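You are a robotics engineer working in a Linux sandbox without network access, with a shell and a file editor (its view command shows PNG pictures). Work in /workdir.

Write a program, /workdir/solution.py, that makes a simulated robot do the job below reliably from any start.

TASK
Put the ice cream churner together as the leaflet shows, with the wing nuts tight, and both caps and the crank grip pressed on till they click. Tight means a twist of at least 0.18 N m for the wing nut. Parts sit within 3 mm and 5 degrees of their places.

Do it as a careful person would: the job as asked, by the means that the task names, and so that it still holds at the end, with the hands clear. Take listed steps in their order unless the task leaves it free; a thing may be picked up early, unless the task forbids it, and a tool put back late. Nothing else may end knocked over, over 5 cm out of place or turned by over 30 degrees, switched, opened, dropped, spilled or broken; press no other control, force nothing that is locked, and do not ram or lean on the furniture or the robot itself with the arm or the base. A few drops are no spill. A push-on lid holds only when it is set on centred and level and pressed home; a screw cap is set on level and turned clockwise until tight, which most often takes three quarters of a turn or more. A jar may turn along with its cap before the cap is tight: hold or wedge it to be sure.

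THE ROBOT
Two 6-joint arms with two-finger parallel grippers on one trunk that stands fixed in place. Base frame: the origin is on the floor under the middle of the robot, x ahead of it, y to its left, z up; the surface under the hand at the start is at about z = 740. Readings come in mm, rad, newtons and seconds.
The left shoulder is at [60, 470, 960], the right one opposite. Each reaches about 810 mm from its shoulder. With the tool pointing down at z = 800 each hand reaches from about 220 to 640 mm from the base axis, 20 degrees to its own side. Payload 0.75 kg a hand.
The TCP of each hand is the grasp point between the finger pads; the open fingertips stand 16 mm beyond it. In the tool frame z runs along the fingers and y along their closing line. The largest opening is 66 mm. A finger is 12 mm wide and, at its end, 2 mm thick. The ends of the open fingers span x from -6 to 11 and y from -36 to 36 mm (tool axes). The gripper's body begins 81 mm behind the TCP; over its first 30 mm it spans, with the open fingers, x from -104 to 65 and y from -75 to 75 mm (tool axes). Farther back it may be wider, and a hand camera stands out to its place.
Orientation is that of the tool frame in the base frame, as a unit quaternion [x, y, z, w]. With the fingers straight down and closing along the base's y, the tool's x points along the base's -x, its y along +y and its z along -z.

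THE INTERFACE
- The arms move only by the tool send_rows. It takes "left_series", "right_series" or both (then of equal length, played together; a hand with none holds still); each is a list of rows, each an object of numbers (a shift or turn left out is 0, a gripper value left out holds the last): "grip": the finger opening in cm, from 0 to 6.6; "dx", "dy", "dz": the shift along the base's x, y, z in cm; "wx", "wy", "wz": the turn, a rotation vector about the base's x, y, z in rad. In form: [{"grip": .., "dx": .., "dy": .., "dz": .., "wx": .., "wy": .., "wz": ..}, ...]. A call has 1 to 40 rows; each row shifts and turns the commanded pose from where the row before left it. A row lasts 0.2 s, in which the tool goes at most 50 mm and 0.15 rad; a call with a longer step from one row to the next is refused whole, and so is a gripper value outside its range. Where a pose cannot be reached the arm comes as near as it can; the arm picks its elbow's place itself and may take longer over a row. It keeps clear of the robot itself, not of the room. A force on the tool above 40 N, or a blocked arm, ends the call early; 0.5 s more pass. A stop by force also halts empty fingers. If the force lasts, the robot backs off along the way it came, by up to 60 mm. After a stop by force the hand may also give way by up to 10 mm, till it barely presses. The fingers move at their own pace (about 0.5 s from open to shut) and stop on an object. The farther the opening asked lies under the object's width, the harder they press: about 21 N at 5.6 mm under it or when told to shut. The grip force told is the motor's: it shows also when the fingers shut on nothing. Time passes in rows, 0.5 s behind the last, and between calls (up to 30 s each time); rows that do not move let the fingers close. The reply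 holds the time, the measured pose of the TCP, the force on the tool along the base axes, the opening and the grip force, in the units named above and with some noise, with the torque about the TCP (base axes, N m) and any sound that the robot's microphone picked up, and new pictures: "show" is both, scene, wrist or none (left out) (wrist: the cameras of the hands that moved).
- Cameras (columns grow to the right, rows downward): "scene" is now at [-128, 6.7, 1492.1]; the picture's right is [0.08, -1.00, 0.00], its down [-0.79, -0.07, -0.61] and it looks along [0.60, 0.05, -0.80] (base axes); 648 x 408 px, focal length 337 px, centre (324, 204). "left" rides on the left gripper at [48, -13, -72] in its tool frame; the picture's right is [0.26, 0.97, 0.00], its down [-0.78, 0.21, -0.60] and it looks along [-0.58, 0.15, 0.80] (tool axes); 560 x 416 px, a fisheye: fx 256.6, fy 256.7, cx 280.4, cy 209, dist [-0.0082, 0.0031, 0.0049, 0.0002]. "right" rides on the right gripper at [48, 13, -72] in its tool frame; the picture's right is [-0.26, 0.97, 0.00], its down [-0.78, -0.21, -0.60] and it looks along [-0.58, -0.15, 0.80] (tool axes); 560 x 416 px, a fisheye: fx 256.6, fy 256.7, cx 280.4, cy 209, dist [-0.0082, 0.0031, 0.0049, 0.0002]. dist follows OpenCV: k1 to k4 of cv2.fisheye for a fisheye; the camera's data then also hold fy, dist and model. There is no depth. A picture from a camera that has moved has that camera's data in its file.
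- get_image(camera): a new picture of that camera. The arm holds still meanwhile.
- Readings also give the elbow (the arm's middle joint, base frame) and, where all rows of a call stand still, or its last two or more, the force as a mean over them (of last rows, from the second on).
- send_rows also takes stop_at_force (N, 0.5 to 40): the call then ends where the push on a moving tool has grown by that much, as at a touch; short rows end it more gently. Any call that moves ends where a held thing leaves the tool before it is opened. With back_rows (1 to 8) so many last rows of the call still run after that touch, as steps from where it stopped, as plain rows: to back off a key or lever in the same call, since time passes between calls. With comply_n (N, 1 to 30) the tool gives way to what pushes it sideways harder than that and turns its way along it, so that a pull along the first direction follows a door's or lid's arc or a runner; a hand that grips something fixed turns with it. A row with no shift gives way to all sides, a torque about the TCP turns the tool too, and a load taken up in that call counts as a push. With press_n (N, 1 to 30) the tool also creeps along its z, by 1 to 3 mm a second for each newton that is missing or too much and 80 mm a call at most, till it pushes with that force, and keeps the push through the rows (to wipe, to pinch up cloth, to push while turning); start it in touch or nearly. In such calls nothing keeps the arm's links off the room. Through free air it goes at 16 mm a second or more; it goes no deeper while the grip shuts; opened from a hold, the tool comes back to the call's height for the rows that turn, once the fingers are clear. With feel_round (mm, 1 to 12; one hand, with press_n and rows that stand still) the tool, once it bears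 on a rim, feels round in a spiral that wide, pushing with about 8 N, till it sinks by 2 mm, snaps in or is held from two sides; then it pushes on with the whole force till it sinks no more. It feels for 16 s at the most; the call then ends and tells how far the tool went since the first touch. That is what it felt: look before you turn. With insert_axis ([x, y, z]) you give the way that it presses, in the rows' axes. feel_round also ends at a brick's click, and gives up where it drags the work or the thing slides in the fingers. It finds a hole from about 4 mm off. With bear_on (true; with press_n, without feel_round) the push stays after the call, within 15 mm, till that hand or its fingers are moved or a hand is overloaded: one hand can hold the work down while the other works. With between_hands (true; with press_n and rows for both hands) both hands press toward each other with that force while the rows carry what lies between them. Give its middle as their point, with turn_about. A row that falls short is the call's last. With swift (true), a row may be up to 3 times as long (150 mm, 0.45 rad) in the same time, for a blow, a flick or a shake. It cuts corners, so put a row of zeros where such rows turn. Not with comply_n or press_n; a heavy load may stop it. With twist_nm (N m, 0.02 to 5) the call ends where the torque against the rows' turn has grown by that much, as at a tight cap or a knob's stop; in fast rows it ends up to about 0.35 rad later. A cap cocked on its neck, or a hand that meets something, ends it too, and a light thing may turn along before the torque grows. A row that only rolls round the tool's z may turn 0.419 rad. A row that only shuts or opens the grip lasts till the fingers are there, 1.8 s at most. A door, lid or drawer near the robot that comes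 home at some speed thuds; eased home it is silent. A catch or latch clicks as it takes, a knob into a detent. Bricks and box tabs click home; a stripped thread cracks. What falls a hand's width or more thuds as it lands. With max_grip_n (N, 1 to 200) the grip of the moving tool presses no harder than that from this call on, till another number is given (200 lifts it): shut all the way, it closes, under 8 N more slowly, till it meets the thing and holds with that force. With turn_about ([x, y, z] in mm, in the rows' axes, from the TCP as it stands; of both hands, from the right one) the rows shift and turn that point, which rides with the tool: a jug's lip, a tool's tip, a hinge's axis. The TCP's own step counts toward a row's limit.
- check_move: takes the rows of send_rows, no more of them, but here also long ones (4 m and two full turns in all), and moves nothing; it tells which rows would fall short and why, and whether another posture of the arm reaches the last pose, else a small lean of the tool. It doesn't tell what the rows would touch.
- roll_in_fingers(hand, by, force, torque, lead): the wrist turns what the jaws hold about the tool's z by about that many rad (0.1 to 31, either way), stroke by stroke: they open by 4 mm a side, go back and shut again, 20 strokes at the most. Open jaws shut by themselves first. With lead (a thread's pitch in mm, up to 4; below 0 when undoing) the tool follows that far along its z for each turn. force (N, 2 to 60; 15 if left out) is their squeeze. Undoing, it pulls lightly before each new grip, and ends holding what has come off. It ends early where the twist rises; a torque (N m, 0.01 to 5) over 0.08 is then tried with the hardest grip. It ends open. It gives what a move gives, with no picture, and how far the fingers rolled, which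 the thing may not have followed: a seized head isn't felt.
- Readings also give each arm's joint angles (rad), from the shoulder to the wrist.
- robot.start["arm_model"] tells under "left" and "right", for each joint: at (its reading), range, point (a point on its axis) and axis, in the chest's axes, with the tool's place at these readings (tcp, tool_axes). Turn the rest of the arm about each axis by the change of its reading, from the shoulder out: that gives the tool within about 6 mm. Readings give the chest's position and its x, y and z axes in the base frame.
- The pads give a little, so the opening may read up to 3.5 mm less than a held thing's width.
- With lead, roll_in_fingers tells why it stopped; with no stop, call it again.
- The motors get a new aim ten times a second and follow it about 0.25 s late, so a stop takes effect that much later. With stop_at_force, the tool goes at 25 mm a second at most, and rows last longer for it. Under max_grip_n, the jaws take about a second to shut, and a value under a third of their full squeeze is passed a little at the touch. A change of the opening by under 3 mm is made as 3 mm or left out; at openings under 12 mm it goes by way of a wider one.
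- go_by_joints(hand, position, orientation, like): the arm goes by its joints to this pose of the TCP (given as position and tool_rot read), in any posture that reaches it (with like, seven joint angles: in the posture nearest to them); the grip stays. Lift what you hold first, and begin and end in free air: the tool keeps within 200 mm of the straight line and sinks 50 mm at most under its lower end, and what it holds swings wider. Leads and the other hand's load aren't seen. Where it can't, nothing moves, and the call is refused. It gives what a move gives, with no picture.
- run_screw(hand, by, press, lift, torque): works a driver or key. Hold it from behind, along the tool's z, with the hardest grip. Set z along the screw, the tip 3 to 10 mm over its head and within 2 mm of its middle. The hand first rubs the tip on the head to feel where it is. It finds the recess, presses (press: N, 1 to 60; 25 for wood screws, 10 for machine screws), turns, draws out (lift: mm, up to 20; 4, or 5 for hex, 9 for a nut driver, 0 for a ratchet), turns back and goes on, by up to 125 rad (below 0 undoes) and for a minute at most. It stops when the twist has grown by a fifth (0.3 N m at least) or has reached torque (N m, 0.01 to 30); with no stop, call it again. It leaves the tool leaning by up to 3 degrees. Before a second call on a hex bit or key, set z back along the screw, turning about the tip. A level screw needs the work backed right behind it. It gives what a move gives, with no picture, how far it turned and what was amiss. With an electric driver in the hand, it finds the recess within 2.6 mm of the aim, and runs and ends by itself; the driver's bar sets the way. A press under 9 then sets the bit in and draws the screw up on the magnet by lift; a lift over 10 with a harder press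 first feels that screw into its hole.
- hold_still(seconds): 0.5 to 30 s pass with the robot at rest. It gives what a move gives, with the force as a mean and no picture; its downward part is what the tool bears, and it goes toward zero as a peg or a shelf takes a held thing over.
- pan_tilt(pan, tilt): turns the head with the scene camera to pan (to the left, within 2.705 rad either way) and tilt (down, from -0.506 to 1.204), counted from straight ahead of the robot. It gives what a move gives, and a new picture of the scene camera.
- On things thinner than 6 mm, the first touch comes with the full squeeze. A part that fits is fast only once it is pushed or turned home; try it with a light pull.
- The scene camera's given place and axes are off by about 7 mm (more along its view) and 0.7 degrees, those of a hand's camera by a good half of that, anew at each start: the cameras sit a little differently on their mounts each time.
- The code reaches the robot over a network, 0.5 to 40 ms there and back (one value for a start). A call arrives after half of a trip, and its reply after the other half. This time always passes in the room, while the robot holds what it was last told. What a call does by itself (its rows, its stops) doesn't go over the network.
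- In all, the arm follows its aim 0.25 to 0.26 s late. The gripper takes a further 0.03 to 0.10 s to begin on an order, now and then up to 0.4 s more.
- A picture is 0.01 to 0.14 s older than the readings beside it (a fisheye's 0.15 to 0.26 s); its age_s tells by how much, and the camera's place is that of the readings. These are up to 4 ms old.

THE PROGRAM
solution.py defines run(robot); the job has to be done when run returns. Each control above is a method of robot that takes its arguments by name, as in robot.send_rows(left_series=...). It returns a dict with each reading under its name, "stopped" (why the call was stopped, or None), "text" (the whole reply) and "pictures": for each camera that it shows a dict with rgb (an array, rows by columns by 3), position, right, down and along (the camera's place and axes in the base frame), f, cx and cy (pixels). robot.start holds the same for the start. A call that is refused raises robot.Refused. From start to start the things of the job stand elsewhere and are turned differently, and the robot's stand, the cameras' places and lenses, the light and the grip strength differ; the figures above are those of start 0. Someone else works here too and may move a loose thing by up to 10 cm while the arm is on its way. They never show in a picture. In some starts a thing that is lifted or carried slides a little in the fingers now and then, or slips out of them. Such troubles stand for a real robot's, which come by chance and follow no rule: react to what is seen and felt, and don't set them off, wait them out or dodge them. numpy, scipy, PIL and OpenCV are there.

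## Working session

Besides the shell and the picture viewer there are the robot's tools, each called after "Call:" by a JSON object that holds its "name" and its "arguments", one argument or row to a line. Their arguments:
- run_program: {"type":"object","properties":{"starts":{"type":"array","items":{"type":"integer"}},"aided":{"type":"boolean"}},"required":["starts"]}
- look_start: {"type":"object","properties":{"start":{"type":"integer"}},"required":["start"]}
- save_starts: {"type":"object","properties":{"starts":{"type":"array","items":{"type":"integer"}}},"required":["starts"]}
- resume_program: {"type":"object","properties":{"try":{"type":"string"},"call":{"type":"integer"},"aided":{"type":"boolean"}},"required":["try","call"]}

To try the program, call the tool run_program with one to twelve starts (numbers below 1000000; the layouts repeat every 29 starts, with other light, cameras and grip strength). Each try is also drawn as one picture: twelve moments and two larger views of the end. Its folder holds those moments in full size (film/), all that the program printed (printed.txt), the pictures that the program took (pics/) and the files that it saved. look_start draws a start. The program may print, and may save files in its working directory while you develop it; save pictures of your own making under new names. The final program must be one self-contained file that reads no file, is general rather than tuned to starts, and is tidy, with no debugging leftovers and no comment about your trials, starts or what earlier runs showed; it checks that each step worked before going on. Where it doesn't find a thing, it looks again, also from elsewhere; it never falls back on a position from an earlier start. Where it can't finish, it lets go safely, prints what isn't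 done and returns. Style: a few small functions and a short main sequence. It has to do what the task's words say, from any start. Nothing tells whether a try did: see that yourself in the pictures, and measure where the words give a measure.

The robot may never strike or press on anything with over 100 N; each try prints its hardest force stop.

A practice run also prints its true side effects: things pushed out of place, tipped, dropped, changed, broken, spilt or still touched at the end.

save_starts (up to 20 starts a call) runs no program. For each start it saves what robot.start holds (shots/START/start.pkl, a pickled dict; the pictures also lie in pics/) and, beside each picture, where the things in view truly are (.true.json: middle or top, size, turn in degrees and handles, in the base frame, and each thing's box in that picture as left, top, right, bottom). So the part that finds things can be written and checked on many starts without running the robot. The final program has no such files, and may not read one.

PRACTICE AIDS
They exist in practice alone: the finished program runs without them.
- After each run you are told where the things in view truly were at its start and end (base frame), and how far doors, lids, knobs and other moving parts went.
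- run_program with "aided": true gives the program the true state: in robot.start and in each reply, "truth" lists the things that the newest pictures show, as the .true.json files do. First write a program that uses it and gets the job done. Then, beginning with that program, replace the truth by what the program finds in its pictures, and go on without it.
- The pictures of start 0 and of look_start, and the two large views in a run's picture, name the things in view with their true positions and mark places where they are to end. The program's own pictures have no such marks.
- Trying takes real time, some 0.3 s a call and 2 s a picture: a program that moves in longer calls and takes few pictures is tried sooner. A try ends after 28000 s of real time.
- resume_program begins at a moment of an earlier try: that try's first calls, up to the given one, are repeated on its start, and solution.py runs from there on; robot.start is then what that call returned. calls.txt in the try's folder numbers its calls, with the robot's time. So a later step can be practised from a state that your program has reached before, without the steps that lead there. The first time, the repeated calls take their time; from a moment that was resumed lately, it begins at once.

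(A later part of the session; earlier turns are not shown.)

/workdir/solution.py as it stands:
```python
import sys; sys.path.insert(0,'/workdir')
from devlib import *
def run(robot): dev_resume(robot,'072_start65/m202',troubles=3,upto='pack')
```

```bash
cd /workdir; python3 build.py solution.py; python3 -c "import ast;ast.parse(open('solution.py').read())"; rm -rf tmp/src_074; cp -r src tmp/src_074; cp solution.py tmp/final_074.py; head -30 solution.py; grep -n "open(\|pickle\|trace(\|DEV\|workdir" solution.py | head
```

```text
twice: set() unused: []
long: [] dev: [] 2225 lines
"""Puts the ice cream churner together as its leaflet shows.

The hands' cameras find the parts by fitting their shapes to the pictures, which also calibrates the arms.
The tub is slid to where both arms reach it, and the parts are fitted in the leaflet's order, each one checked.
Lengths are in mm, angles in rad, and poses are 4 by 4 matrices in the base frame.
"""
from collections import namedtuple
from contextlib import suppress
from functools import cache, cached_property
from itertools import cycle, product
from operator import attrgetter

import cv2
import numpy as np
from numpy.linalg import inv
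from scipy.spatial import ConvexHull
from scipy.spatial.transform import Rotation

X, Y, Z = np.eye(3)
TABLE = 740.0


# ---------------------------------------------------------------- geometry

def unit(v):
    return v / np.maximum(np.linalg.norm(v, axis=-1, keepdims=True), 1e-9)


def norm(v):
    return float(np.linalg.norm(v))
437:    reach = np.sqrt(np.trace(stiffness))
```

Call:
{"name": "run_program", "arguments": {
  "starts": [71,72,73,74,75,76]
}}

```text
start 71: the program ran to its end; ended at 2895 s after 1279 calls; force stops 0; side effects: none; picture: runs/074_start71/film.png
truly, at the start (base frame, mm): churn tub middle [585.0, 30.0, 823.0], turned 179.0 degrees; cold pack middle [550.0, 461.0, 789.0], turned 107.0 degrees; cold pack middle [595.0, 162.0, 789.0], turned -61.0 degrees; cold pack middle [443.0, 316.0, 789.0], turned -37.0 degrees; cold pack middle [703.0, 499.0, 789.0], turned -132.0 degrees; churn can middle [420.0, 506.0, 797.0], turned 48.0 degrees; churn dasher middle [629.0, 358.0, 826.0], turned 135.0 degrees; churn lid middle [416.0, 139.0, 753.0], turned 81.0 degrees; churn bridge middle [660.0, -177.0, 768.0], turned -55.0 degrees; small gear middle [390.0, -297.0, 750.0], turned -6.0 degrees; large gear middle [442.0, -194.0, 754.0], turned -115.0 degrees; wing nut middle [609.0, -322.0, 746.0], turned 17.0 degrees; wing nut middle [481.0, -104.0, 746.0], turned -139.0 degrees; white shaft cap middle [395.0, -23.0, 748.0], turned 172.0 degrees; black axle cap middle [450.0, 39.0, 748.0], turned 172.0 degrees; wooden crank grip middle [417.0, -372.0, 749.0], turned -173.0 degrees
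truly, at the end (base frame, mm): churn tub middle [403.0, -107.0, 823.0], turned 139.0 degrees; cold pack middle [351.0, -111.0, 801.0], turned -175.0 degrees; cold pack middle [400.0, -56.0, 801.0], turned 94.0 degrees; cold pack middle [455.0, -102.0, 801.0], turned 4.0 degrees; cold pack middle [407.0, -158.0, 801.0], turned -86.0 degrees; churn can middle [403.0, -107.0, 809.0], turned 179.0 degrees; churn dasher middle [404.0, -107.0, 842.0], turned 138.0 degrees; churn lid middle [403.0, -107.0, 873.0], turned 112.0 degrees; churn bridge middle [386.0, -127.0, 908.0], turned -41.0 degrees; small gear middle [404.0, -107.0, 907.0], turned 139.0 degrees; large gear middle [367.0, -148.0, 912.0], turned -42.0 degrees; wing nut middle [335.0, -48.0, 907.0], turned 177.0 degrees; wing nut middle [471.0, -166.0, 907.0], turned 156.0 degrees; white shaft cap middle [404.0, -107.0, 927.0], turned 173.0 degrees; black axle cap middle [367.0, -149.0, 926.0], turned 98.0 degrees; wooden crank grip middle [388.0, -168.0, 928.0], turned -176.0 degrees
Trying again: stopped in row 8 (left hand): the held thing left the tool; the commanded pose is now the measured one.
The churner is put together.

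start 72: the program ran to its end; ended at 2250 s after 987 calls; force stops 0; side effects: none; picture: runs/074_start72/film.png
truly, at the start (base frame, mm): churn tub middle [436.0, 6.0, 823.0], turned -86.0 degrees; cold pack middle [545.0, 431.0, 789.0], turned -140.0 degrees; cold pack middle [689.0, 270.0, 789.0], turned 110.0 degrees; cold pack middle [569.0, 153.0, 789.0], turned 2.0 degrees; cold pack middle [311.0, 254.0, 789.0], turned -56.0 degrees; churn can middle [474.0, 315.0, 797.0], turned -157.0 degrees; churn dasher middle [449.0, 181.0, 826.0], turned 119.0 degrees; churn lid middle [274.0, 57.0, 753.0], turned -8.0 degrees; churn bridge middle [576.0, -395.0, 767.0], turned -50.0 degrees; small gear middle [261.0, -97.0, 750.0], turned 12.0 degrees; large gear middle [313.0, -369.0, 754.0], turned 5.0 degrees; wing nut middle [429.0, -166.0, 746.0], turned 94.0 degrees; wing nut middle [426.0, -377.0, 746.0], turned 38.0 degrees; white shaft cap middle [359.0, -512.0, 748.0], turned -24.0 degrees; black axle cap middle [238.0, -255.0, 748.0], turned -2.0 degrees; wooden crank grip middle [584.0, -125.0, 749.0], turned -73.0 degrees
truly, at the end (base frame, mm): churn tub middle [314.0, -51.0, 823.0], turned -41.0 degrees; cold pack middle [311.0, 1.0, 801.0], turned 93.0 degrees; cold pack middle [319.0, -102.0, 801.0], turned -85.0 degrees; cold pack middle [263.0, -54.0, 801.0], turned -176.0 degrees; churn can middle [313.0, -52.0, 809.0], turned -111.0 degrees; churn lid middle [314.0, -51.0, 874.0], turned -69.0 degrees; churn bridge middle [331.0, -31.0, 908.0], turned 139.0 degrees; small gear middle [313.0, -52.0, 907.0], turned 42.0 degrees; large gear middle [350.0, -9.0, 912.0], turned 141.0 degrees; wing nut middle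 [246.0, 8.0, 907.0], turned -172.0 degrees; wing nut middle [381.0, -111.0, 907.0], turned 157.0 degrees; white shaft cap middle [313.0, -52.0, 927.0], turned -86.0 degrees; black axle cap middle [350.0, -9.0, 926.0], turned -107.0 degrees; wooden crank grip middle [327.0, 9.0, 928.0], turned -132.0 degrees
The churner is put together.

start 73: the program ran to its end; ended at 2403 s after 1039 calls; force stops 0; side effects: none; picture: runs/074_start73/film.png
truly, at the start (base frame, mm): churn tub middle [591.0, 63.0, 823.0], turned -6.0 degrees; cold pack middle [560.0, 501.0, 789.0], turned 97.0 degrees; cold pack middle [542.0, 307.0, 789.0], turned 86.0 degrees; cold pack middle [700.0, 499.0, 789.0], turned -135.0 degrees; cold pack middle [384.0, 274.0, 789.0], turned 69.0 degrees; churn can middle [444.0, 445.0, 797.0], turned 16.0 degrees; churn dasher middle [649.0, 238.0, 826.0], turned 92.0 degrees; churn lid middle [363.0, 27.0, 753.0], turned 47.0 degrees; churn bridge middle [726.0, -216.0, 771.0], turned -74.0 degrees; small gear middle [327.0, -108.0, 750.0], turned 152.0 degrees; large gear middle [531.0, -121.0, 754.0], turned -170.0 degrees; wing nut middle [439.0, -223.0, 746.0], turned 88.0 degrees; wing nut middle [317.0, -388.0, 746.0], turned 113.0 degrees; white shaft cap middle [333.0, -304.0, 748.0], turned 141.0 degrees; black axle cap middle [481.0, -316.0, 748.0], turned 56.0 degrees; wooden crank grip middle [390.0, -288.0, 749.0], turned -151.0 degrees
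truly, at the end (base frame, mm): churn tub middle [359.0, -70.0, 823.0], turned -34.0 degrees; cold pack middle [349.0, -19.0, 801.0], turned 103.0 degrees; cold pack middle [410.0, -60.0, 801.0], turned 9.0 degrees; cold pack middle [370.0, -119.0, 801.0], turned -78.0 degrees; cold pack middle [308.0, -78.0, 801.0], turned -169.0 degrees; churn can middle [359.0, -69.0, 809.0], turned 61.0 degrees; churn dasher middle [359.0, -70.0, 842.0], turned 56.0 degrees; churn lid middle [359.0, -70.0, 875.0], turned 35.0 degrees; churn bridge middle [345.0, -92.0, 908.0], turned -34.0 degrees; small gear middle [359.0, -70.0, 907.0], turned -127.0 degrees; large gear middle [328.0, -116.0, 912.0], turned -34.0 degrees; wing nut middle [433.0, -121.0, 907.0], turned -11.0 degrees; wing nut middle [285.0, -19.0, 907.0], turned -2.0 degrees; white shaft cap middle [359.0, -70.0, 927.0], turned -53.0 degrees; black axle cap middle [328.0, -116.0, 926.0], turned -58.0 degrees; wooden crank grip middle [352.0, -132.0, 928.0], turned 177.0 degrees
The churner is put together.

start 74: the program ran to its end; ended at 1968 s after 857 calls; force stops 0; side effects: none; picture: runs/074_start74/film.png
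truly, at the start (base frame, mm): churn tub middle [296.0, -3.0, 823.0], turned 127.0 degrees; cold pack middle [569.0, 367.0, 789.0], turned -6.0 degrees; cold pack middle [497.0, 37.0, 789.0], turned 173.0 degrees; cold pack middle [605.0, 157.0, 789.0], turned 65.0 degrees; cold pack middle [564.0, 279.0, 789.0], turned -97.0 degrees; churn can middle [405.0, 395.0, 797.0], turned -62.0 degrees; churn dasher middle [363.0, 236.0, 826.0], turned 54.0 degrees; churn lid middle [230.0, 264.0, 753.0], turned 178.0 degrees; churn bridge middle [530.0, -334.0, 774.0], turned -108.0 degrees; small gear middle [565.0, -75.0, 750.0], turned -3.0 degrees; large gear middle [331.0, -250.0, 754.0], turned -8.0 degrees; wing nut middle [516.0, -147.0, 746.0], turned -106.0 degrees; wing nut middle [211.0, -273.0, 746.0], turned 17.0 degrees; white shaft cap middle [444.0, 18.0, 748.0], turned 99.0 degrees; black axle cap middle [413.0, -421.0, 748.0], turned -110.0 degrees; wooden crank grip middle [217.0, -384.0, 749.0], turned 63.0 degrees
truly, at the end (base frame, mm): churn tub middle [282.0, -22.0, 823.0], turned 150.0 degrees; cold pack middle [268.0, 29.0, 801.0], turned 105.0 degrees; cold pack middle [331.0, -6.0, 801.0], turned 16.0 degrees; cold pack middle [231.0, -35.0, 801.0], turned -166.0 degrees; churn can middle [281.0, -22.0, 809.0], turned 64.0 degrees; churn lid middle [282.0, -21.0, 873.0], turned -71.0 degrees; churn bridge middle [268.0, -45.0, 908.0], turned -30.0 degrees; small gear middle [281.0, -22.0, 907.0], turned 63.0 degrees; large gear middle [253.0, -70.0, 912.0], turned -32.0 degrees; wing nut middle [360.0, -67.0, 907.0], turned 163.0 degrees; wing nut middle [203.0, 23.0, 907.0], turned -158.0 degrees; white shaft cap middle [281.0, -22.0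, 927.0], turned 116.0 degrees; black axle cap middle [254.0, -70.0, 926.0], turned 31.0 degrees; wooden crank grip middle [278.0, -85.0, 928.0], turned -76.0 degrees
The churner is put together.

start 75: the program ran to its end; ended at 2019 s after 887 calls; force stops 0; side effects: none; picture: runs/074_start75/film.png
truly, at the start (base frame, mm): churn tub middle [358.0, 58.0, 823.0], turned 4.0 degrees; cold pack middle [611.0, 257.0, 789.0], turned -9.0 degrees; cold pack middle [615.0, 466.0, 789.0], turned -8.0 degrees; cold pack middle [589.0, 375.0, 789.0], turned -113.0 degrees; cold pack middle [415.0, 509.0, 789.0], turned 82.0 degrees; churn can middle [448.0, 412.0, 797.0], turned -84.0 degrees; churn dasher middle [592.0, 120.0, 826.0], turned 171.0 degrees; churn lid middle [300.0, 341.0, 753.0], turned 88.0 degrees; churn bridge middle [598.0, -220.0, 759.0], turned 84.0 degrees; small gear middle [299.0, -178.0, 750.0], turned -151.0 degrees; large gear middle [233.0, -369.0, 754.0], turned -84.0 degrees; wing nut middle [421.0, -380.0, 746.0], turned -4.0 degrees; white shaft cap middle [440.0, -217.0, 748.0], turned -172.0 degrees; black axle cap middle [284.0, -289.0, 748.0], turned -168.0 degrees; wooden crank grip middle [324.0, -89.0, 749.0], turned -109.0 degrees; wooden rest middle [655.0, -147.0, 747.0], turned -97.0 degrees
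truly, at the end (base frame, mm): churn tub middle [288.0, -20.0, 823.0], turned -33.0 degrees; cold pack middle [299.0, -70.0, 801.0], turned -78.0 degrees; cold pack middle [237.0, -29.0, 801.0], turned -169.0 degrees; cold pack middle [277.0, 32.0, 801.0], turned 103.0 degrees; churn can middle [288.0, -20.0, 809.0], turned 126.0 degrees; churn lid middle [289.0, -20.0, 875.0], turned -73.0 degrees; churn bridge middle [303.0, 2.0, 908.0], turned 147.0 degrees; small gear middle [289.0, -20.0, 907.0], turned 138.0 degrees; large gear middle [319.0, 27.0, 912.0], turned 149.0 degrees; wing nut middle [213.0, 30.0, 907.0], turned 46.0 degrees; wing nut middle [363.0, -69.0, 907.0], turned 177.0 degrees; white shaft cap middle [289.0, -20.0, 927.0], turned -77.0 degrees; black axle cap middle [319.0, 27.0, 926.0], turned 88.0 degrees; wooden crank grip middle [294.0, 41.0, 928.0], turned -69.0 degrees
The churner is put together.

start 76: the program ran to its end; ended at 2690 s after 1122 calls; force stops 0; side effects: none; picture: runs/074_start76/film.png
truly, at the start (base frame, mm): churn tub middle [638.0, 144.0, 823.0], turned 89.0 degrees; cold pack middle [728.0, 504.0, 789.0], turned -27.0 degrees; cold pack middle [393.0, 327.0, 789.0], turned 62.0 degrees; cold pack middle [488.0, 635.0, 789.0], turned 125.0 degrees; cold pack middle [658.0, 384.0, 789.0], turned -52.0 degrees; churn can middle [548.0, 414.0, 797.0], turned 83.0 degrees; churn dasher middle [461.0, 212.0, 826.0], turned 133.0 degrees; churn lid middle [425.0, 66.0, 753.0], turned 142.0 degrees; churn bridge middle [643.0, -110.0, 772.0], turned -75.0 degrees; small gear middle [412.0, -378.0, 750.0], turned 11.0 degrees; large gear middle [368.0, -137.0, 754.0], turned 63.0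 degrees; wing nut middle [481.0, -213.0, 746.0], turned 105.0 degrees; wing nut middle [501.0, -326.0, 746.0], turned 173.0 degrees; white shaft cap middle [535.0, -21.0, 748.0], turned 95.0 degrees; black axle cap middle [313.0, 48.0, 748.0], turned -92.0 degrees; wooden crank grip middle [388.0, -241.0, 749.0], turned 4.0 degrees
truly, at the end (base frame, mm): churn tub middle [359.0, -67.0, 823.0], turned 141.0 degrees; cold pack middle [411.0, -57.0, 801.0], turned 10.0 degrees; cold pack middle [309.0, -74.0, 801.0], turned -172.0 degrees; cold pack middle [352.0, -15.0, 801.0], turned 99.0 degrees; cold pack middle [366.0, -117.0, 801.0], turned -83.0 degrees; churn can middle [359.0, -66.0, 809.0], turned -8.0 degrees; churn lid middle [359.0, -66.0, 873.0], turned -72.0 degrees; churn bridge middle [343.0, -87.0, 908.0], turned -39.0 degrees; small gear middle [359.0, -66.0, 907.0], turned -38.0 degrees; large gear middle [324.0, -109.0, 912.0], turned -41.0 degrees; wing nut middle [289.0, -11.0, 907.0], turned -58.0 degrees; wing nut middle [430.0, -123.0, 907.0], turned 164.0 degrees; white shaft cap middle [359.0, -66.0, 927.0], turned 155.0 degrees; black axle cap middle [324.0, -110.0, 926.0], turned -31.0 degrees; wooden crank grip middle [346.0, -128.0, 928.0], turned 172.0 degrees
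Trying again: stopped in row 5 (left hand): the held thing left the tool; the commanded pose is now the measured one.
Trying again: stopped in row 18 (left hand): the held thing left the tool; the commanded pose is now the measured one.
Trying again: the large gear is not where it was.
The churner is put together.
```

```bash
cd /workdir; cat > tmp/ends.py <<'E'
import sys,cv2,glob,re,numpy as np
rows=[]
for run in sys.argv[1:]:
    F=sorted([(int(re.findall(r'(\d+)_',f.split('/')[-1])[0]),f) for f in glob.glob(f'runs/{run}/pics/*.png') if 'scene' not in f])
    def blue(f):
        im=cv2.imread(f)[20:300,120:440].astype(int); return ((im[...,0]>im[...,2]+50)&(im[...,0]>im[...,1]+12)).mean()
    def red(f):
        im=cv2.imread(f)[20:300,120:440].astype(int); return ((im[...,2]>im[...,1]*1.9+15)).mean()
    k=next(i for i,(n,f) in enumerate(F) if n>200 and red(f)>0.08)
    pick=[F[k-j] for j in (16,12,9,3)]+[F[-2],F[-1]]
    ims=[]
    for n,f in pick:
        im=cv2.resize(cv2.imread(f)[0:340,110:450],(300,300),interpolation=cv2.INTER_AREA); cv2.putText(im,run[-2:]+':'+str(n),(3,14),0,.5,(0,255,255),1); ims.append(im)
    rows.append(np.hstack(ims))
cv2.imwrite('tmp/a.png',np.vstack(rows))
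E
python3 tmp/ends.py 074_start72 074_start74 074_start75 074_start76
```

```text
(no output)
```

View /workdir/tmp/a.png

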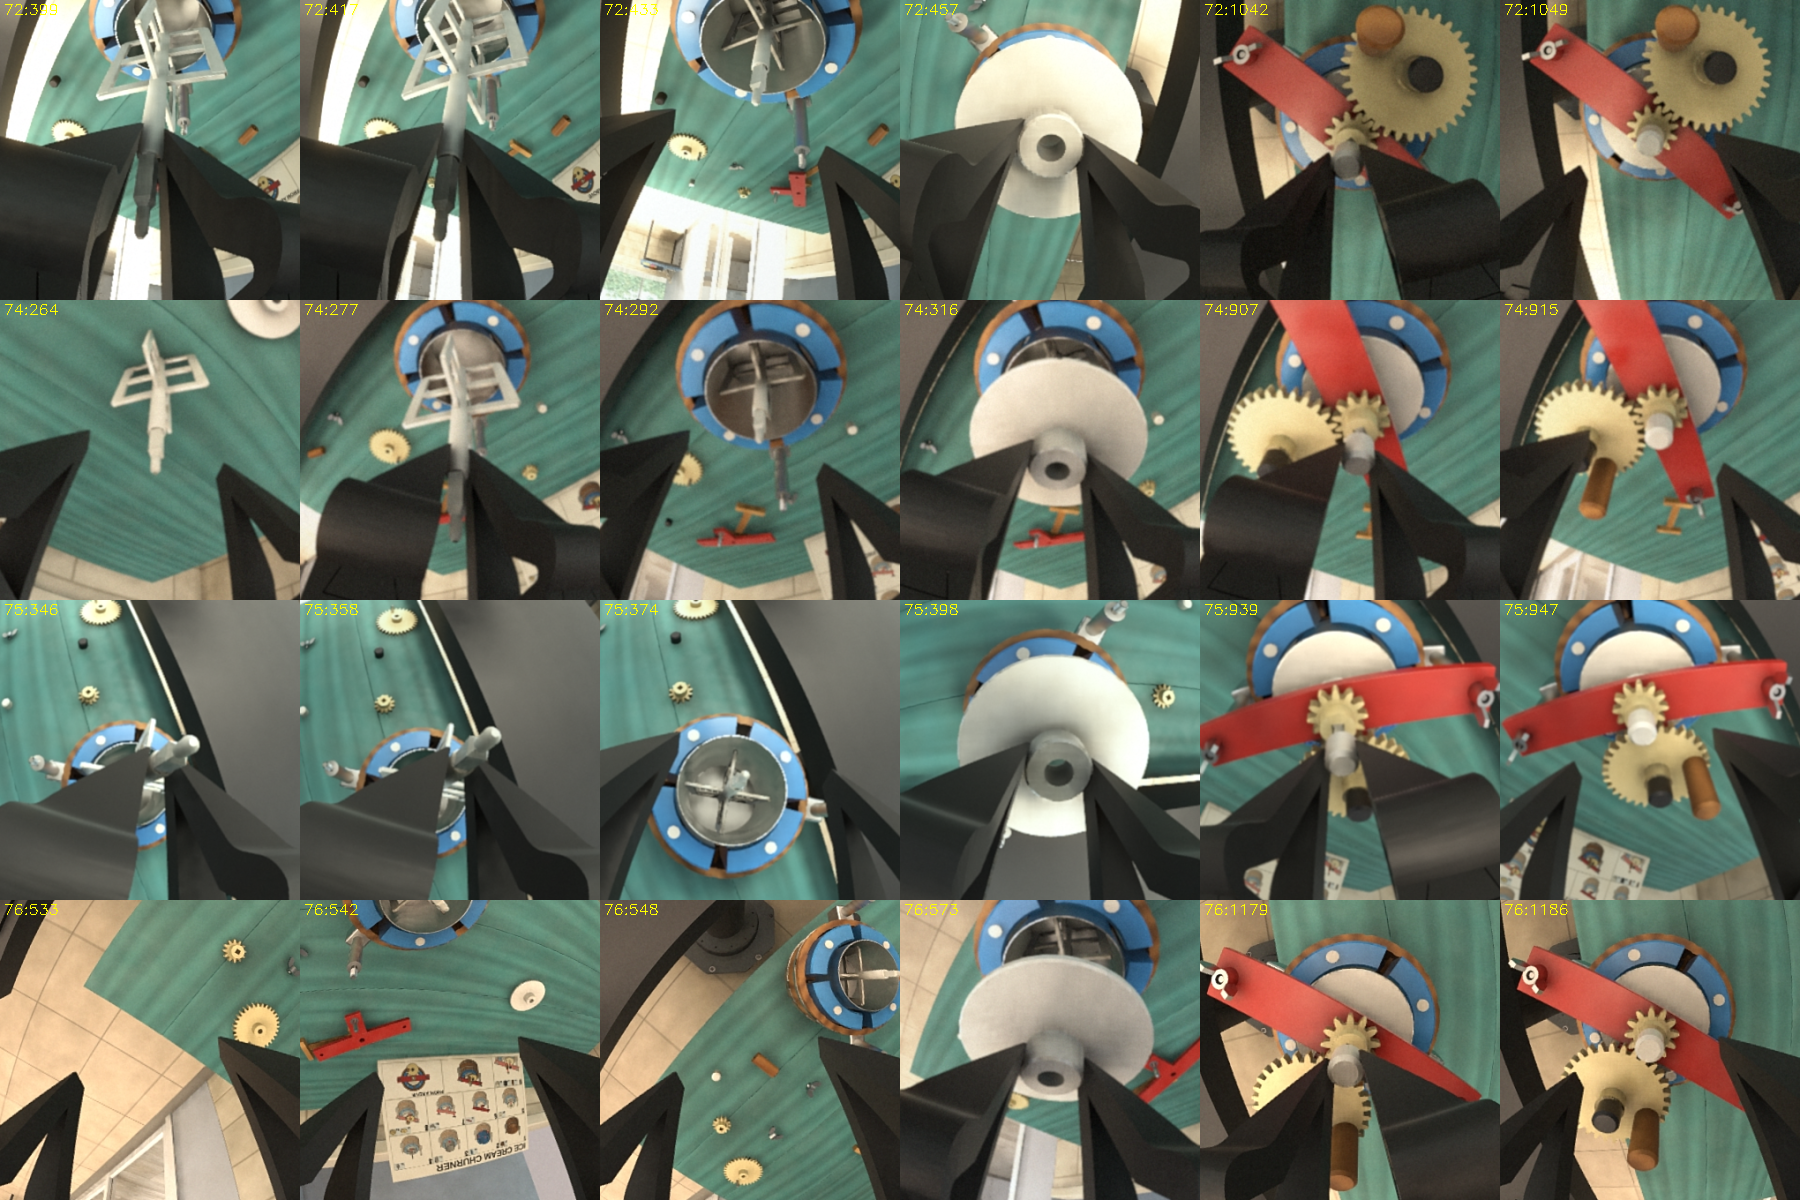

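```bash
cd /workdir && cmp solution.py tmp/final_074.py && echo same && wc -l solution.py && ls | head -50
```

```text
same
2225 solution.py
__pycache__
build.py
c1.py
c10.py
c11.py
c12.py
c13.py
c14.py
c15.py
c16.py
c17.py
c18.py
c19.py
c2.py
c20.py
c3.py
c4.py
c5.py
c6.py
c7.py
c8.py
c9.py
calib.py
crop.py
d1.py
d2.py
dev.py
dev2.py
devlib.py
drift.py
ed.py
g1.py
g2.py
k1.py
k2.py
kin.py
l1.py
layouts.py
mdl.py
mont.py
o1.py
o2.py
o3.py
o4.py
p1.py
p2.py
p3.py
pics
plt.py
```

```bash
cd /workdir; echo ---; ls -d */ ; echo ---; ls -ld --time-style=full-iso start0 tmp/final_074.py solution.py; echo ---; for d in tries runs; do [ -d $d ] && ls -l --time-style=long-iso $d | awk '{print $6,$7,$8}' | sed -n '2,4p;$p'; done
```

```text
---
__pycache__/
pics/
runs/
shots/
src/
start0/
tmp/
---
-rw-r--r-- 1 agent agent 110605 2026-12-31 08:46:30.520504493 +0000 solution.py
drwxr-xr-x 3 agent agent   4096 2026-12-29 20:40:33.429938775 +0000 start0
-rw-r--r-- 1 agent agent 110605 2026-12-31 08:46:30.635787116 +0000 tmp/final_074.py
---
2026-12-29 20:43 002_start1
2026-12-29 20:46 004_start0
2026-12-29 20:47 005_start0
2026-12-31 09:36 074_start76
```

```bash
cd /workdir && find . -maxdepth 2 -type d -name '0[0-9][0-9]_*' -printf '%TY-%Tm-%Td %TH:%TM %p\n' | sort | tail -60
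```

```text
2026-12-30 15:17 ./runs/043_start5
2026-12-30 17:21 ./runs/044_start5
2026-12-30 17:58 ./runs/045_start5
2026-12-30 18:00 ./runs/046_start5
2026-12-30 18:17 ./runs/047_start5
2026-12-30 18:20 ./runs/048_start5
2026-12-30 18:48 ./runs/049_start10
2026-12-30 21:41 ./runs/050_start10
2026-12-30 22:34 ./runs/051_start45
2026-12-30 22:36 ./runs/051_start44
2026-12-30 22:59 ./runs/052_start47
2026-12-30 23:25 ./runs/052_start46
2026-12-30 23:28 ./runs/052_start48
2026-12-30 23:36 ./runs/052_start51
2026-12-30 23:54 ./runs/052_start50
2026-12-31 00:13 ./runs/052_start49
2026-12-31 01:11 ./runs/053_start50
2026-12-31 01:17 ./runs/054_start50
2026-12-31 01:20 ./runs/055_start50
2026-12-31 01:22 ./runs/056_start50
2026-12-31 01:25 ./runs/057_start50
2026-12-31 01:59 ./runs/058_start47
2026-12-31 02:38 ./runs/059_start55
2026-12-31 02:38 ./runs/059_start58
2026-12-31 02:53 ./runs/059_start53
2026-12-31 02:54 ./runs/059_start57
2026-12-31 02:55 ./runs/059_start54
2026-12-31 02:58 ./runs/059_start52
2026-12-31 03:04 ./runs/060_start47
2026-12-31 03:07 ./runs/061_start47
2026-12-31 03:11 ./runs/062_start47
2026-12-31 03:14 ./runs/063_start47
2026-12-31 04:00 ./runs/064_start55
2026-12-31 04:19 ./runs/065_start58
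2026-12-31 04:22 ./runs/066_start58
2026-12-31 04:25 ./runs/067_start58
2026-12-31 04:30 ./runs/068_start58
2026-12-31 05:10 ./runs/069_start63
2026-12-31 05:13 ./runs/069_start61
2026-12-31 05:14 ./runs/069_start60
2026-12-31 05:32 ./runs/069_start62
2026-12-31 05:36 ./runs/069_start59
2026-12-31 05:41 ./runs/069_start64
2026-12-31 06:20 ./runs/070_start64
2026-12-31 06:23 ./runs/070_start62
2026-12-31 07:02 ./runs/071_start62
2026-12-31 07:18 ./runs/071_start59
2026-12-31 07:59 ./runs/072_start70
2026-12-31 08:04 ./runs/072_start66
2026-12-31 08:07 ./runs/072_start68
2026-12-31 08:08 ./runs/072_start69
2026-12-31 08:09 ./runs/072_start67
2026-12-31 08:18 ./runs/072_start65
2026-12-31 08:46 ./runs/073_start65
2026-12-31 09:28 ./runs/074_start74
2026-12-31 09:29 ./runs/074_start75
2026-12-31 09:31 ./runs/074_start72
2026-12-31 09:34 ./runs/074_start73
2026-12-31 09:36 ./runs/074_start76
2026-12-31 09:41 ./runs/074_start71
```

Call:
{"name": "run_program", "arguments": {
  "starts": [77,78,79,80],
  "aided": false
}}

```text
start 77: the program ran to its end; ended at 2234 s after 949 calls; force stops 0; side effects: none; picture: runs/075_start77/film.png
truly, at the start (base frame, mm): churn tub middle [367.0, 142.0, 823.0], turned 151.0 degrees; cold pack middle [513.0, 600.0, 789.0], turned -113.0 degrees; cold pack middle [659.0, 470.0, 789.0], turned 134.0 degrees; cold pack middle [501.0, 301.0, 789.0], turned 102.0 degrees; cold pack middle [545.0, -15.0, 789.0], turned 147.0 degrees; churn can middle [393.0, 516.0, 797.0], turned -95.0 degrees; churn dasher middle [476.0, 394.0, 826.0], turned -84.0 degrees; churn lid middle [254.0, 426.0, 753.0], turned -116.0 degrees; churn bridge middle [536.0, -214.0, 773.0], turned 90.0 degrees; small gear middle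 [223.0, -93.0, 750.0], turned 72.0 degrees; large gear middle [319.0, -87.0, 754.0], turned -1.0 degrees; wing nut middle [317.0, -226.0, 746.0], turned -110.0 degrees; wing nut middle [252.0, -170.0, 746.0], turned -82.0 degrees; white shaft cap middle [422.0, -78.0, 748.0], turned 75.0 degrees; black axle cap middle [256.0, -333.0, 748.0], turned -60.0 degrees; wooden crank grip middle [453.0, -215.0, 749.0], turned 99.0 degrees
truly, at the end (base frame, mm): churn tub middle [291.0, -20.0, 823.0], turned 149.0 degrees; cold pack middle [279.0, 30.0, 801.0], turned 105.0 degrees; cold pack middle [239.0, -32.0, 801.0], turned -167.0 degrees; cold pack middle [304.0, -70.0, 801.0], turned -76.0 degrees; churn can middle [291.0, -20.0, 809.0], turned 10.0 degrees; churn lid middle [291.0, -21.0, 875.0], turned 47.0 degrees; churn bridge middle [304.0, 2.0, 908.0], turned 148.0 degrees; small gear middle [291.0, -21.0, 907.0], turned -31.0 degrees; large gear middle [319.0, 28.0, 912.0], turned 150.0 degrees; wing nut middle [214.0, 27.0, 907.0], turned -171.0 degrees; wing nut middle [367.0, -67.0, 907.0], turned 171.0 degrees; white shaft cap middle [291.0, -21.0, 927.0], turned 48.0 degrees; black axle cap middle [319.0, 27.0, 926.0], turned -173.0 degrees; wooden crank grip middle [294.0, 42.0, 928.0], turned -154.0 degrees
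The churner is put together.

start 78: the program ran to its end; ended at 2761 s after 1082 calls; force stops 0; side effects: none; picture: runs/075_start78/film.png
truly, at the start (base frame, mm): churn tub middle [634.0, 103.0, 823.0], turned -99.0 degrees; cold pack middle [477.0, 250.0, 789.0], turned -38.0 degrees; cold pack middle [742.0, 403.0, 789.0], turned -82.0 degrees; cold pack middle [500.0, 615.0, 789.0], turned -126.0 degrees; cold pack middle [339.0, 105.0, 789.0], turned 28.0 degrees; churn can middle [447.0, 411.0, 797.0], turned 48.0 degrees; churn dasher middle [633.0, 308.0, 826.0], turned -38.0 degrees; churn lid middle [349.0, 266.0, 753.0], turned 34.0 degrees; churn bridge middle [631.0, -296.0, 759.0], turned -95.0 degrees; small gear middle [427.0, 104.0, 750.0], turned -135.0 degrees; large gear middle [436.0, -180.0, 754.0], turned -80.0 degrees; wing nut middle [591.0, -88.0, 746.0], turned 71.0 degrees; wing nut middle [416.0, -352.0, 746.0], turned -37.0 degrees; white shaft cap middle [450.0, 22.0, 748.0], turned -116.0 degrees; black axle cap middle [324.0, -330.0, 748.0], turned -90.0 degrees; wooden crank grip middle [532.0, -378.0, 749.0], turned -5.0 degrees
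truly, at the end (base frame, mm): churn tub middle [359.0, -66.0, 823.0], turned -40.0 degrees; cold pack middle [356.0, -13.0, 801.0], turned 94.0 degrees; cold pack middle [365.0, -117.0, 801.0], turned -84.0 degrees; cold pack middle [308.0, -69.0, 801.0], turned -176.0 degrees; cold pack middle [411.0, -61.0, 801.0], turned 5.0 degrees; churn can middle [359.0, -65.0, 809.0], turned 101.0 degrees; churn lid middle [359.0, -65.0, 875.0], turned 110.0 degrees; churn bridge middle [342.0, -86.0, 908.0], turned -40.0 degrees; small gear middle [359.0, -65.0, 907.0], turned 136.0 degrees; large gear middle [323.0, -107.0, 912.0], turned -41.0 degrees; wing nut middle [290.0, -7.0, 907.0], turned -172.0 degrees; wing nut middle [428.0, -124.0, 907.0], turned 169.0 degrees; white shaft cap middle [359.0, -65.0, 927.0], turned -45.0 degrees; black axle cap middle [323.0, -108.0, 926.0], turned 72.0 degrees; wooden crank grip middle [345.0, -126.0, 928.0], turned 165.0 degrees
Trying again: the bridge is not where it was.
Trying again: the nut is not where it was.
The churner is put together.

start 79: the program ran to its end; ended at 2457 s after 1068 calls; force stops 0; side effects: none; picture: runs/075_start79/film.png
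truly, at the start (base frame, mm): churn tub middle [433.0, 73.0, 823.0], turned -168.0 degrees; cold pack middle [684.0, 144.0, 789.0], turned -157.0 degrees; cold pack middle [431.0, 366.0, 789.0], turned 167.0 degrees; cold pack middle [527.0, 389.0, 789.0], turned -100.0 degrees; cold pack middle [627.0, 40.0, 789.0], turned -43.0 degrees; churn can middle [641.0, 505.0, 797.0], turned -158.0 degrees; churn dasher middle [523.0, 295.0, 826.0], turned -117.0 degrees; churn lid middle [332.0, 324.0, 753.0], turned 176.0 degrees; churn bridge middle [625.0, -231.0, 774.0], turned 119.0 degrees; small gear middle [449.0, -433.0, 750.0], turned 33.0 degrees; large gear middle [413.0, -172.0, 754.0], turned 33.0 degrees; wing nut middle [541.0, -77.0, 746.0], turned 146.0 degrees; wing nut middle [373.0, -61.0, 746.0], turned -31.0 degrees; white shaft cap middle [456.0, -326.0, 748.0], turned 59.0 degrees; black axle cap middle [555.0, -404.0, 748.0], turned 112.0 degrees; wooden crank grip middle [619.0, -59.0, 749.0], turned -163.0 degrees
truly, at the end (base frame, mm): churn tub middle [362.0, -80.0, 823.0], turned 142.0 degrees; cold pack middle [311.0, -86.0, 801.0], turned -173.0 degrees; cold pack middle [356.0, -28.0, 801.0], turned 98.0 degrees; cold pack middle [414.0, -74.0, 801.0], turned 7.0 degrees; cold pack middle [368.0, -132.0, 801.0], turned -83.0 degrees; churn can middle [362.0, -80.0, 809.0], turned 108.0 degrees; churn dasher middle [362.0, -81.0, 842.0], turned 145.0 degrees; churn lid middle [362.0, -80.0, 873.0], turned -95.0 degrees; churn bridge middle [378.0, -60.0, 908.0], turned 142.0 degrees; small gear middle [362.0, -81.0, 907.0], turned -39.0 degrees; large gear middle [396.0, -37.0, 912.0], turned 141.0 degrees; wing nut middle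 [432.0, -136.0, 907.0], turned 152.0 degrees; wing nut middle [291.0, -25.0, 907.0], turned -180.0 degrees; white shaft cap middle [362.0, -81.0, 927.0], turned -133.0 degrees; black axle cap middle [396.0, -37.0, 926.0], turned 165.0 degrees; wooden crank grip middle [374.0, -19.0, 928.0], turned -175.0 degrees
Trying again: the pack does not go home.
Trying again: the bridge does not go home.
Trying again: the fingers missed the nut.
Trying again: the nut lies otherwise than thought.
The churner is put together.

start 80: the program ran to its end; ended at 2636 s after 1091 calls; force stops 0; side effects: none; picture: runs/075_start80/film.png
truly, at the start (base frame, mm): churn tub middle [436.0, 49.0, 823.0], turned -89.0 degrees; cold pack middle [470.0, 263.0, 789.0], turned 110.0 degrees; cold pack middle [634.0, 512.0, 789.0], turned 85.0 degrees; cold pack middle [596.0, 290.0, 789.0], turned 32.0 degrees; cold pack middle [580.0, 178.0, 789.0], turned 119.0 degrees; churn can middle [406.0, 473.0, 797.0], turned -88.0 degrees; churn dasher middle [303.0, 343.0, 826.0], turned -10.0 degrees; churn lid middle [279.0, 179.0, 753.0], turned -23.0 degrees; churn bridge middle [626.0, -212.0, 771.0], turned -113.0 degrees; small gear middle [479.0, -97.0, 750.0], turned 8.0 degrees; large gear middle [372.0, -171.0, 754.0], turned -121.0 degrees; wing nut middle [418.0, -314.0, 746.0], turned -75.0 degrees; wing nut middle [470.0, -338.0, 746.0], turned 66.0 degrees; white shaft cap middle [294.0, -85.0, 748.0], turned 1.0 degrees; black axle cap middle [259.0, -352.0, 748.0], turned -16.0 degrees; wooden crank grip middle [273.0, -237.0, 749.0], turned 92.0 degrees
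truly, at the end (base frame, mm): churn tub middle [322.0, -49.0, 823.0], turned -35.0 degrees; cold pack middle [312.0, 3.0, 801.0], turned 101.0 degrees; cold pack middle [373.0, -39.0, 801.0], turned 10.0 degrees; cold pack middle [271.0, -57.0, 801.0], turned -171.0 degrees; churn can middle [322.0, -48.0, 809.0], turned -36.0 degrees; churn dasher middle [322.0, -48.0, 842.0], turned 55.0 degrees; churn lid middle [322.0, -48.0, 874.0], turned -179.0 degrees; churn bridge middle [307.0, -70.0, 908.0], turned -35.0 degrees; small gear middle [322.0, -48.0, 907.0], turned -125.0 degrees; large gear middle [290.0, -94.0, 912.0], turned -36.0 degrees; wing nut middle [396.0, -100.0, 907.0], turned 155.0 degrees; wing nut middle [248.0, 2.0, 907.0], turned 2.0 degrees; white shaft cap middle [322.0, -48.0, 927.0], turned -73.0 degrees; black axle cap middle [290.0, -94.0, 926.0], turned 129.0 degrees; wooden crank grip middle [313.0, -111.0, 928.0], turned 159.0 degrees
Trying again: stopped in row 5 (left hand): the held thing left the tool; the commanded pose is now the measured one.
Trying again: stopped in row 14 (right hand): the held thing left the tool; the commanded pose is now the measured one.
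The churner is put together.
```

```bash
cd /workdir && cmp solution.py tmp/final_074.py && echo "solution unchanged" && cat tmp/ends.py && python3 tmp/ends.py 075_start77 075_start78 075_start79 075_start80 && ls -l tmp/a.png; for r in runs/074_start7? runs/075_start*; do echo "== $r"; cat $r/printed.txt; done
```

```text
solution unchanged
import sys,cv2,glob,re,numpy as np
rows=[]
for run in sys.argv[1:]:
    F=sorted([(int(re.findall(r'(\d+)_',f.split('/')[-1])[0]),f) for f in glob.glob(f'runs/{run}/pics/*.png') if 'scene' not in f])
    def blue(f):
        im=cv2.imread(f)[20:300,120:440].astype(int); return ((im[...,0]>im[...,2]+50)&(im[...,0]>im[...,1]+12)).mean()
    def red(f):
        im=cv2.imread(f)[20:300,120:440].astype(int); return ((im[...,2]>im[...,1]*1.9+15)).mean()
    k=next(i for i,(n,f) in enumerate(F) if n>200 and red(f)>0.08)
    pick=[F[k-j] for j in (16,12,9,3)]+[F[-2],F[-1]]
    ims=[]
    for n,f in pick:
        im=cv2.resize(cv2.imread(f)[0:340,110:450],(300,300),interpolation=cv2.INTER_AREA); cv2.putText(im,run[-2:]+':'+str(n),(3,14),0,.5,(0,255,255),1); ims.append(im)
    rows.append(np.hstack(ims))
cv2.imwrite('tmp/a.png',np.vstack(rows))
-rw-r--r-- 1 agent agent 3028062 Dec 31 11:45 tmp/a.png
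== runs/074_start71
Trying again: stopped in row 8 (left hand): the held thing left the tool; the commanded pose is now the measured one.
The churner is put together.
== runs/074_start72
The churner is put together.
== runs/074_start73
The churner is put together.
== runs/074_start74
The churner is put together.
== runs/074_start75
The churner is put together.
== runs/074_start76
Trying again: stopped in row 5 (left hand): the held thing left the tool; the commanded pose is now the measured one.
Trying again: stopped in row 18 (left hand): the held thing left the tool; the commanded pose is now the measured one.
Trying again: the large gear is not where it was.
The churner is put together.
== runs/075_start77
The churner is put together.
== runs/075_start78
Trying again: the bridge is not where it was.
Trying again: the nut is not where it was.
The churner is put together.
== runs/075_start79
Trying again: the pack does not go home.
Trying again: the bridge does not go home.
Trying again: the fingers missed the nut.
Trying again: the nut lies otherwise than thought.
The churner is put together.
== runs/075_start80
Trying again: stopped in row 5 (left hand): the held thing left the tool; the commanded pose is now the measured one.
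Trying again: stopped in row 14 (right hand): the held thing left the tool; the commanded pose is now the measured one.
The churner is put together.
```

View /workdir/tmp/a.png

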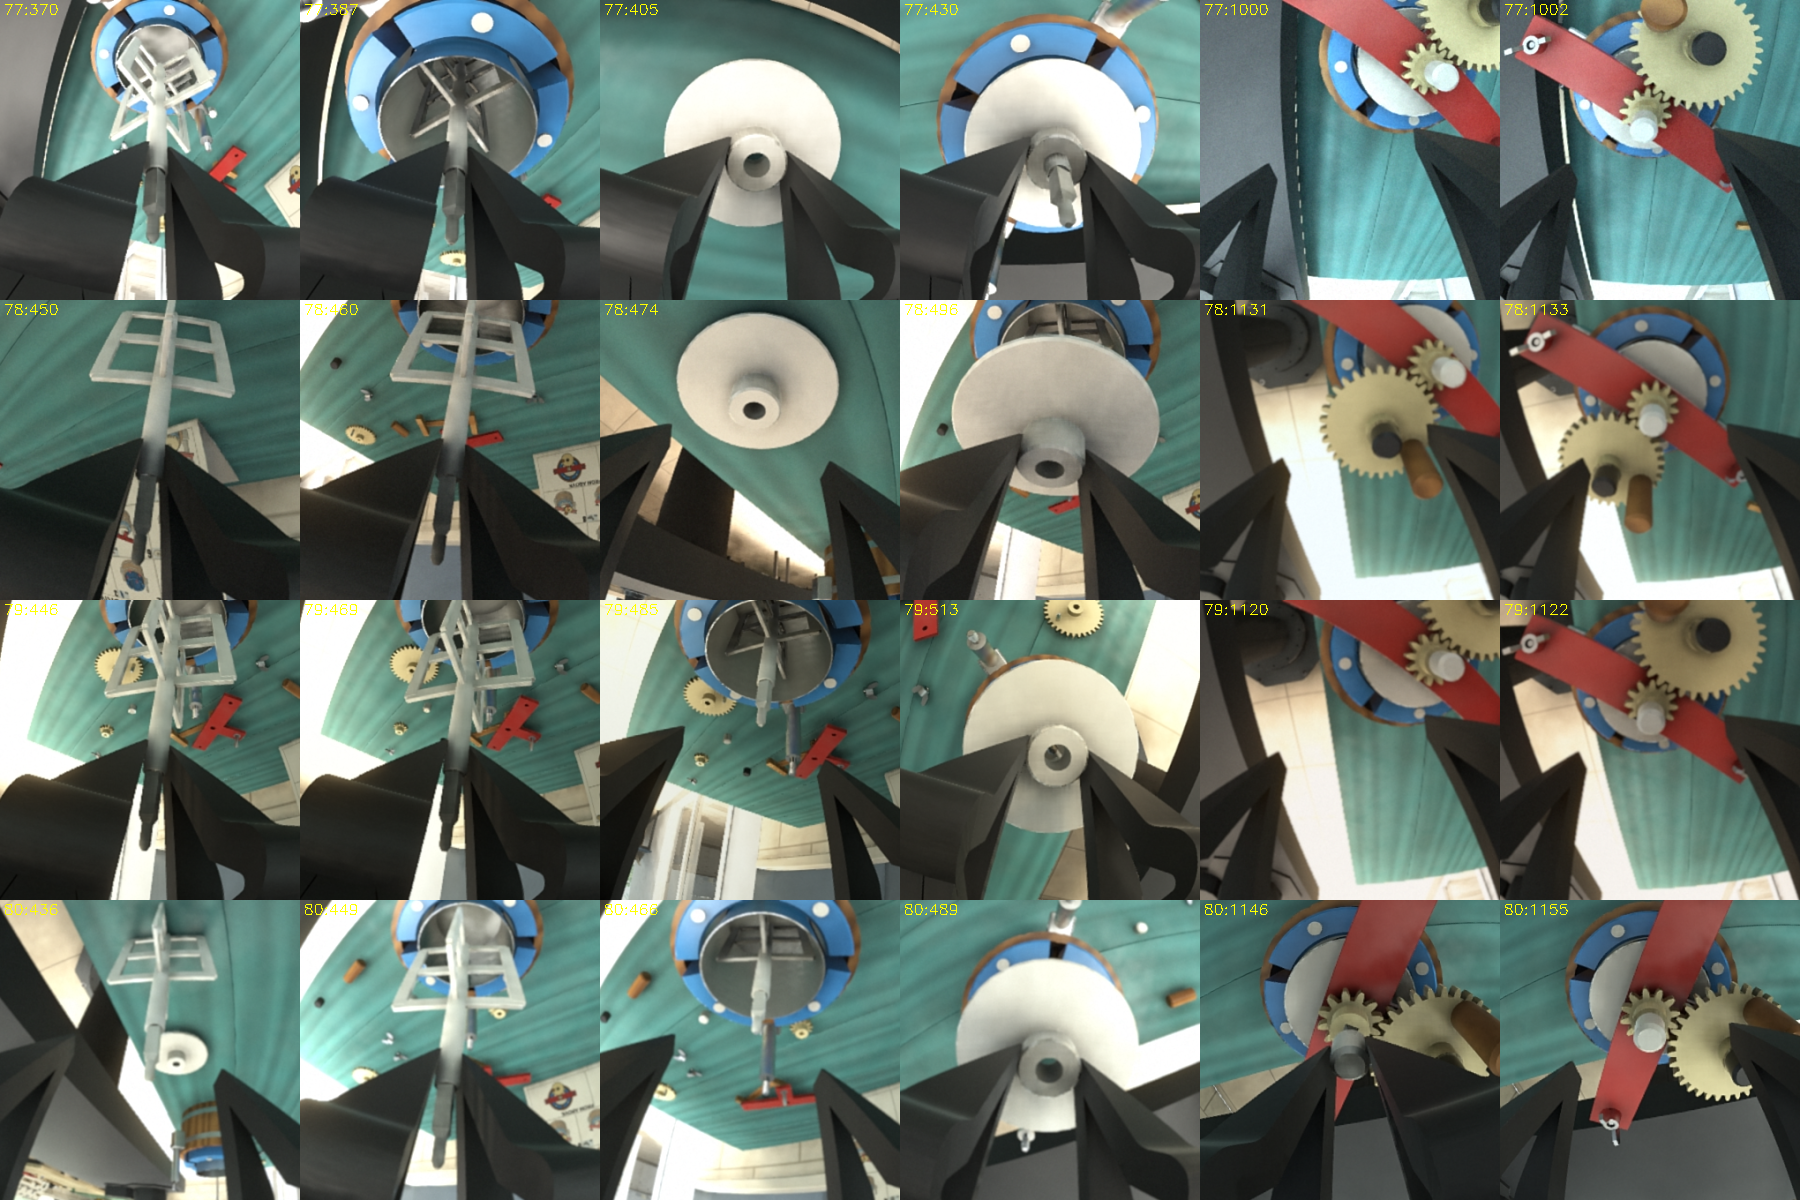

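```bash
cd /workdir && for r in runs/074_start71 runs/074_start76 runs/075_start80; do echo "== $r"; grep -n -i -E "left the tool|thud|crack" $r/calls.txt | cut -c1-260 | head -12; done; echo; head -5 runs/075_start80/calls.txt | cut -c1-260; echo; grep -c "" solution.py; grep -n -E "open\(|pickle|truth|imwrite|np\.load|devlib" solution.py | head
```

```text
== runs/074_start71
== runs/074_start76
== runs/075_start80

1 0.8 s go_by_joints
2 1.5 s go_by_joints
3 6.7 s send_rows
4 12.4 s send_rows
5 13.5 s pan_tilt

2225
```

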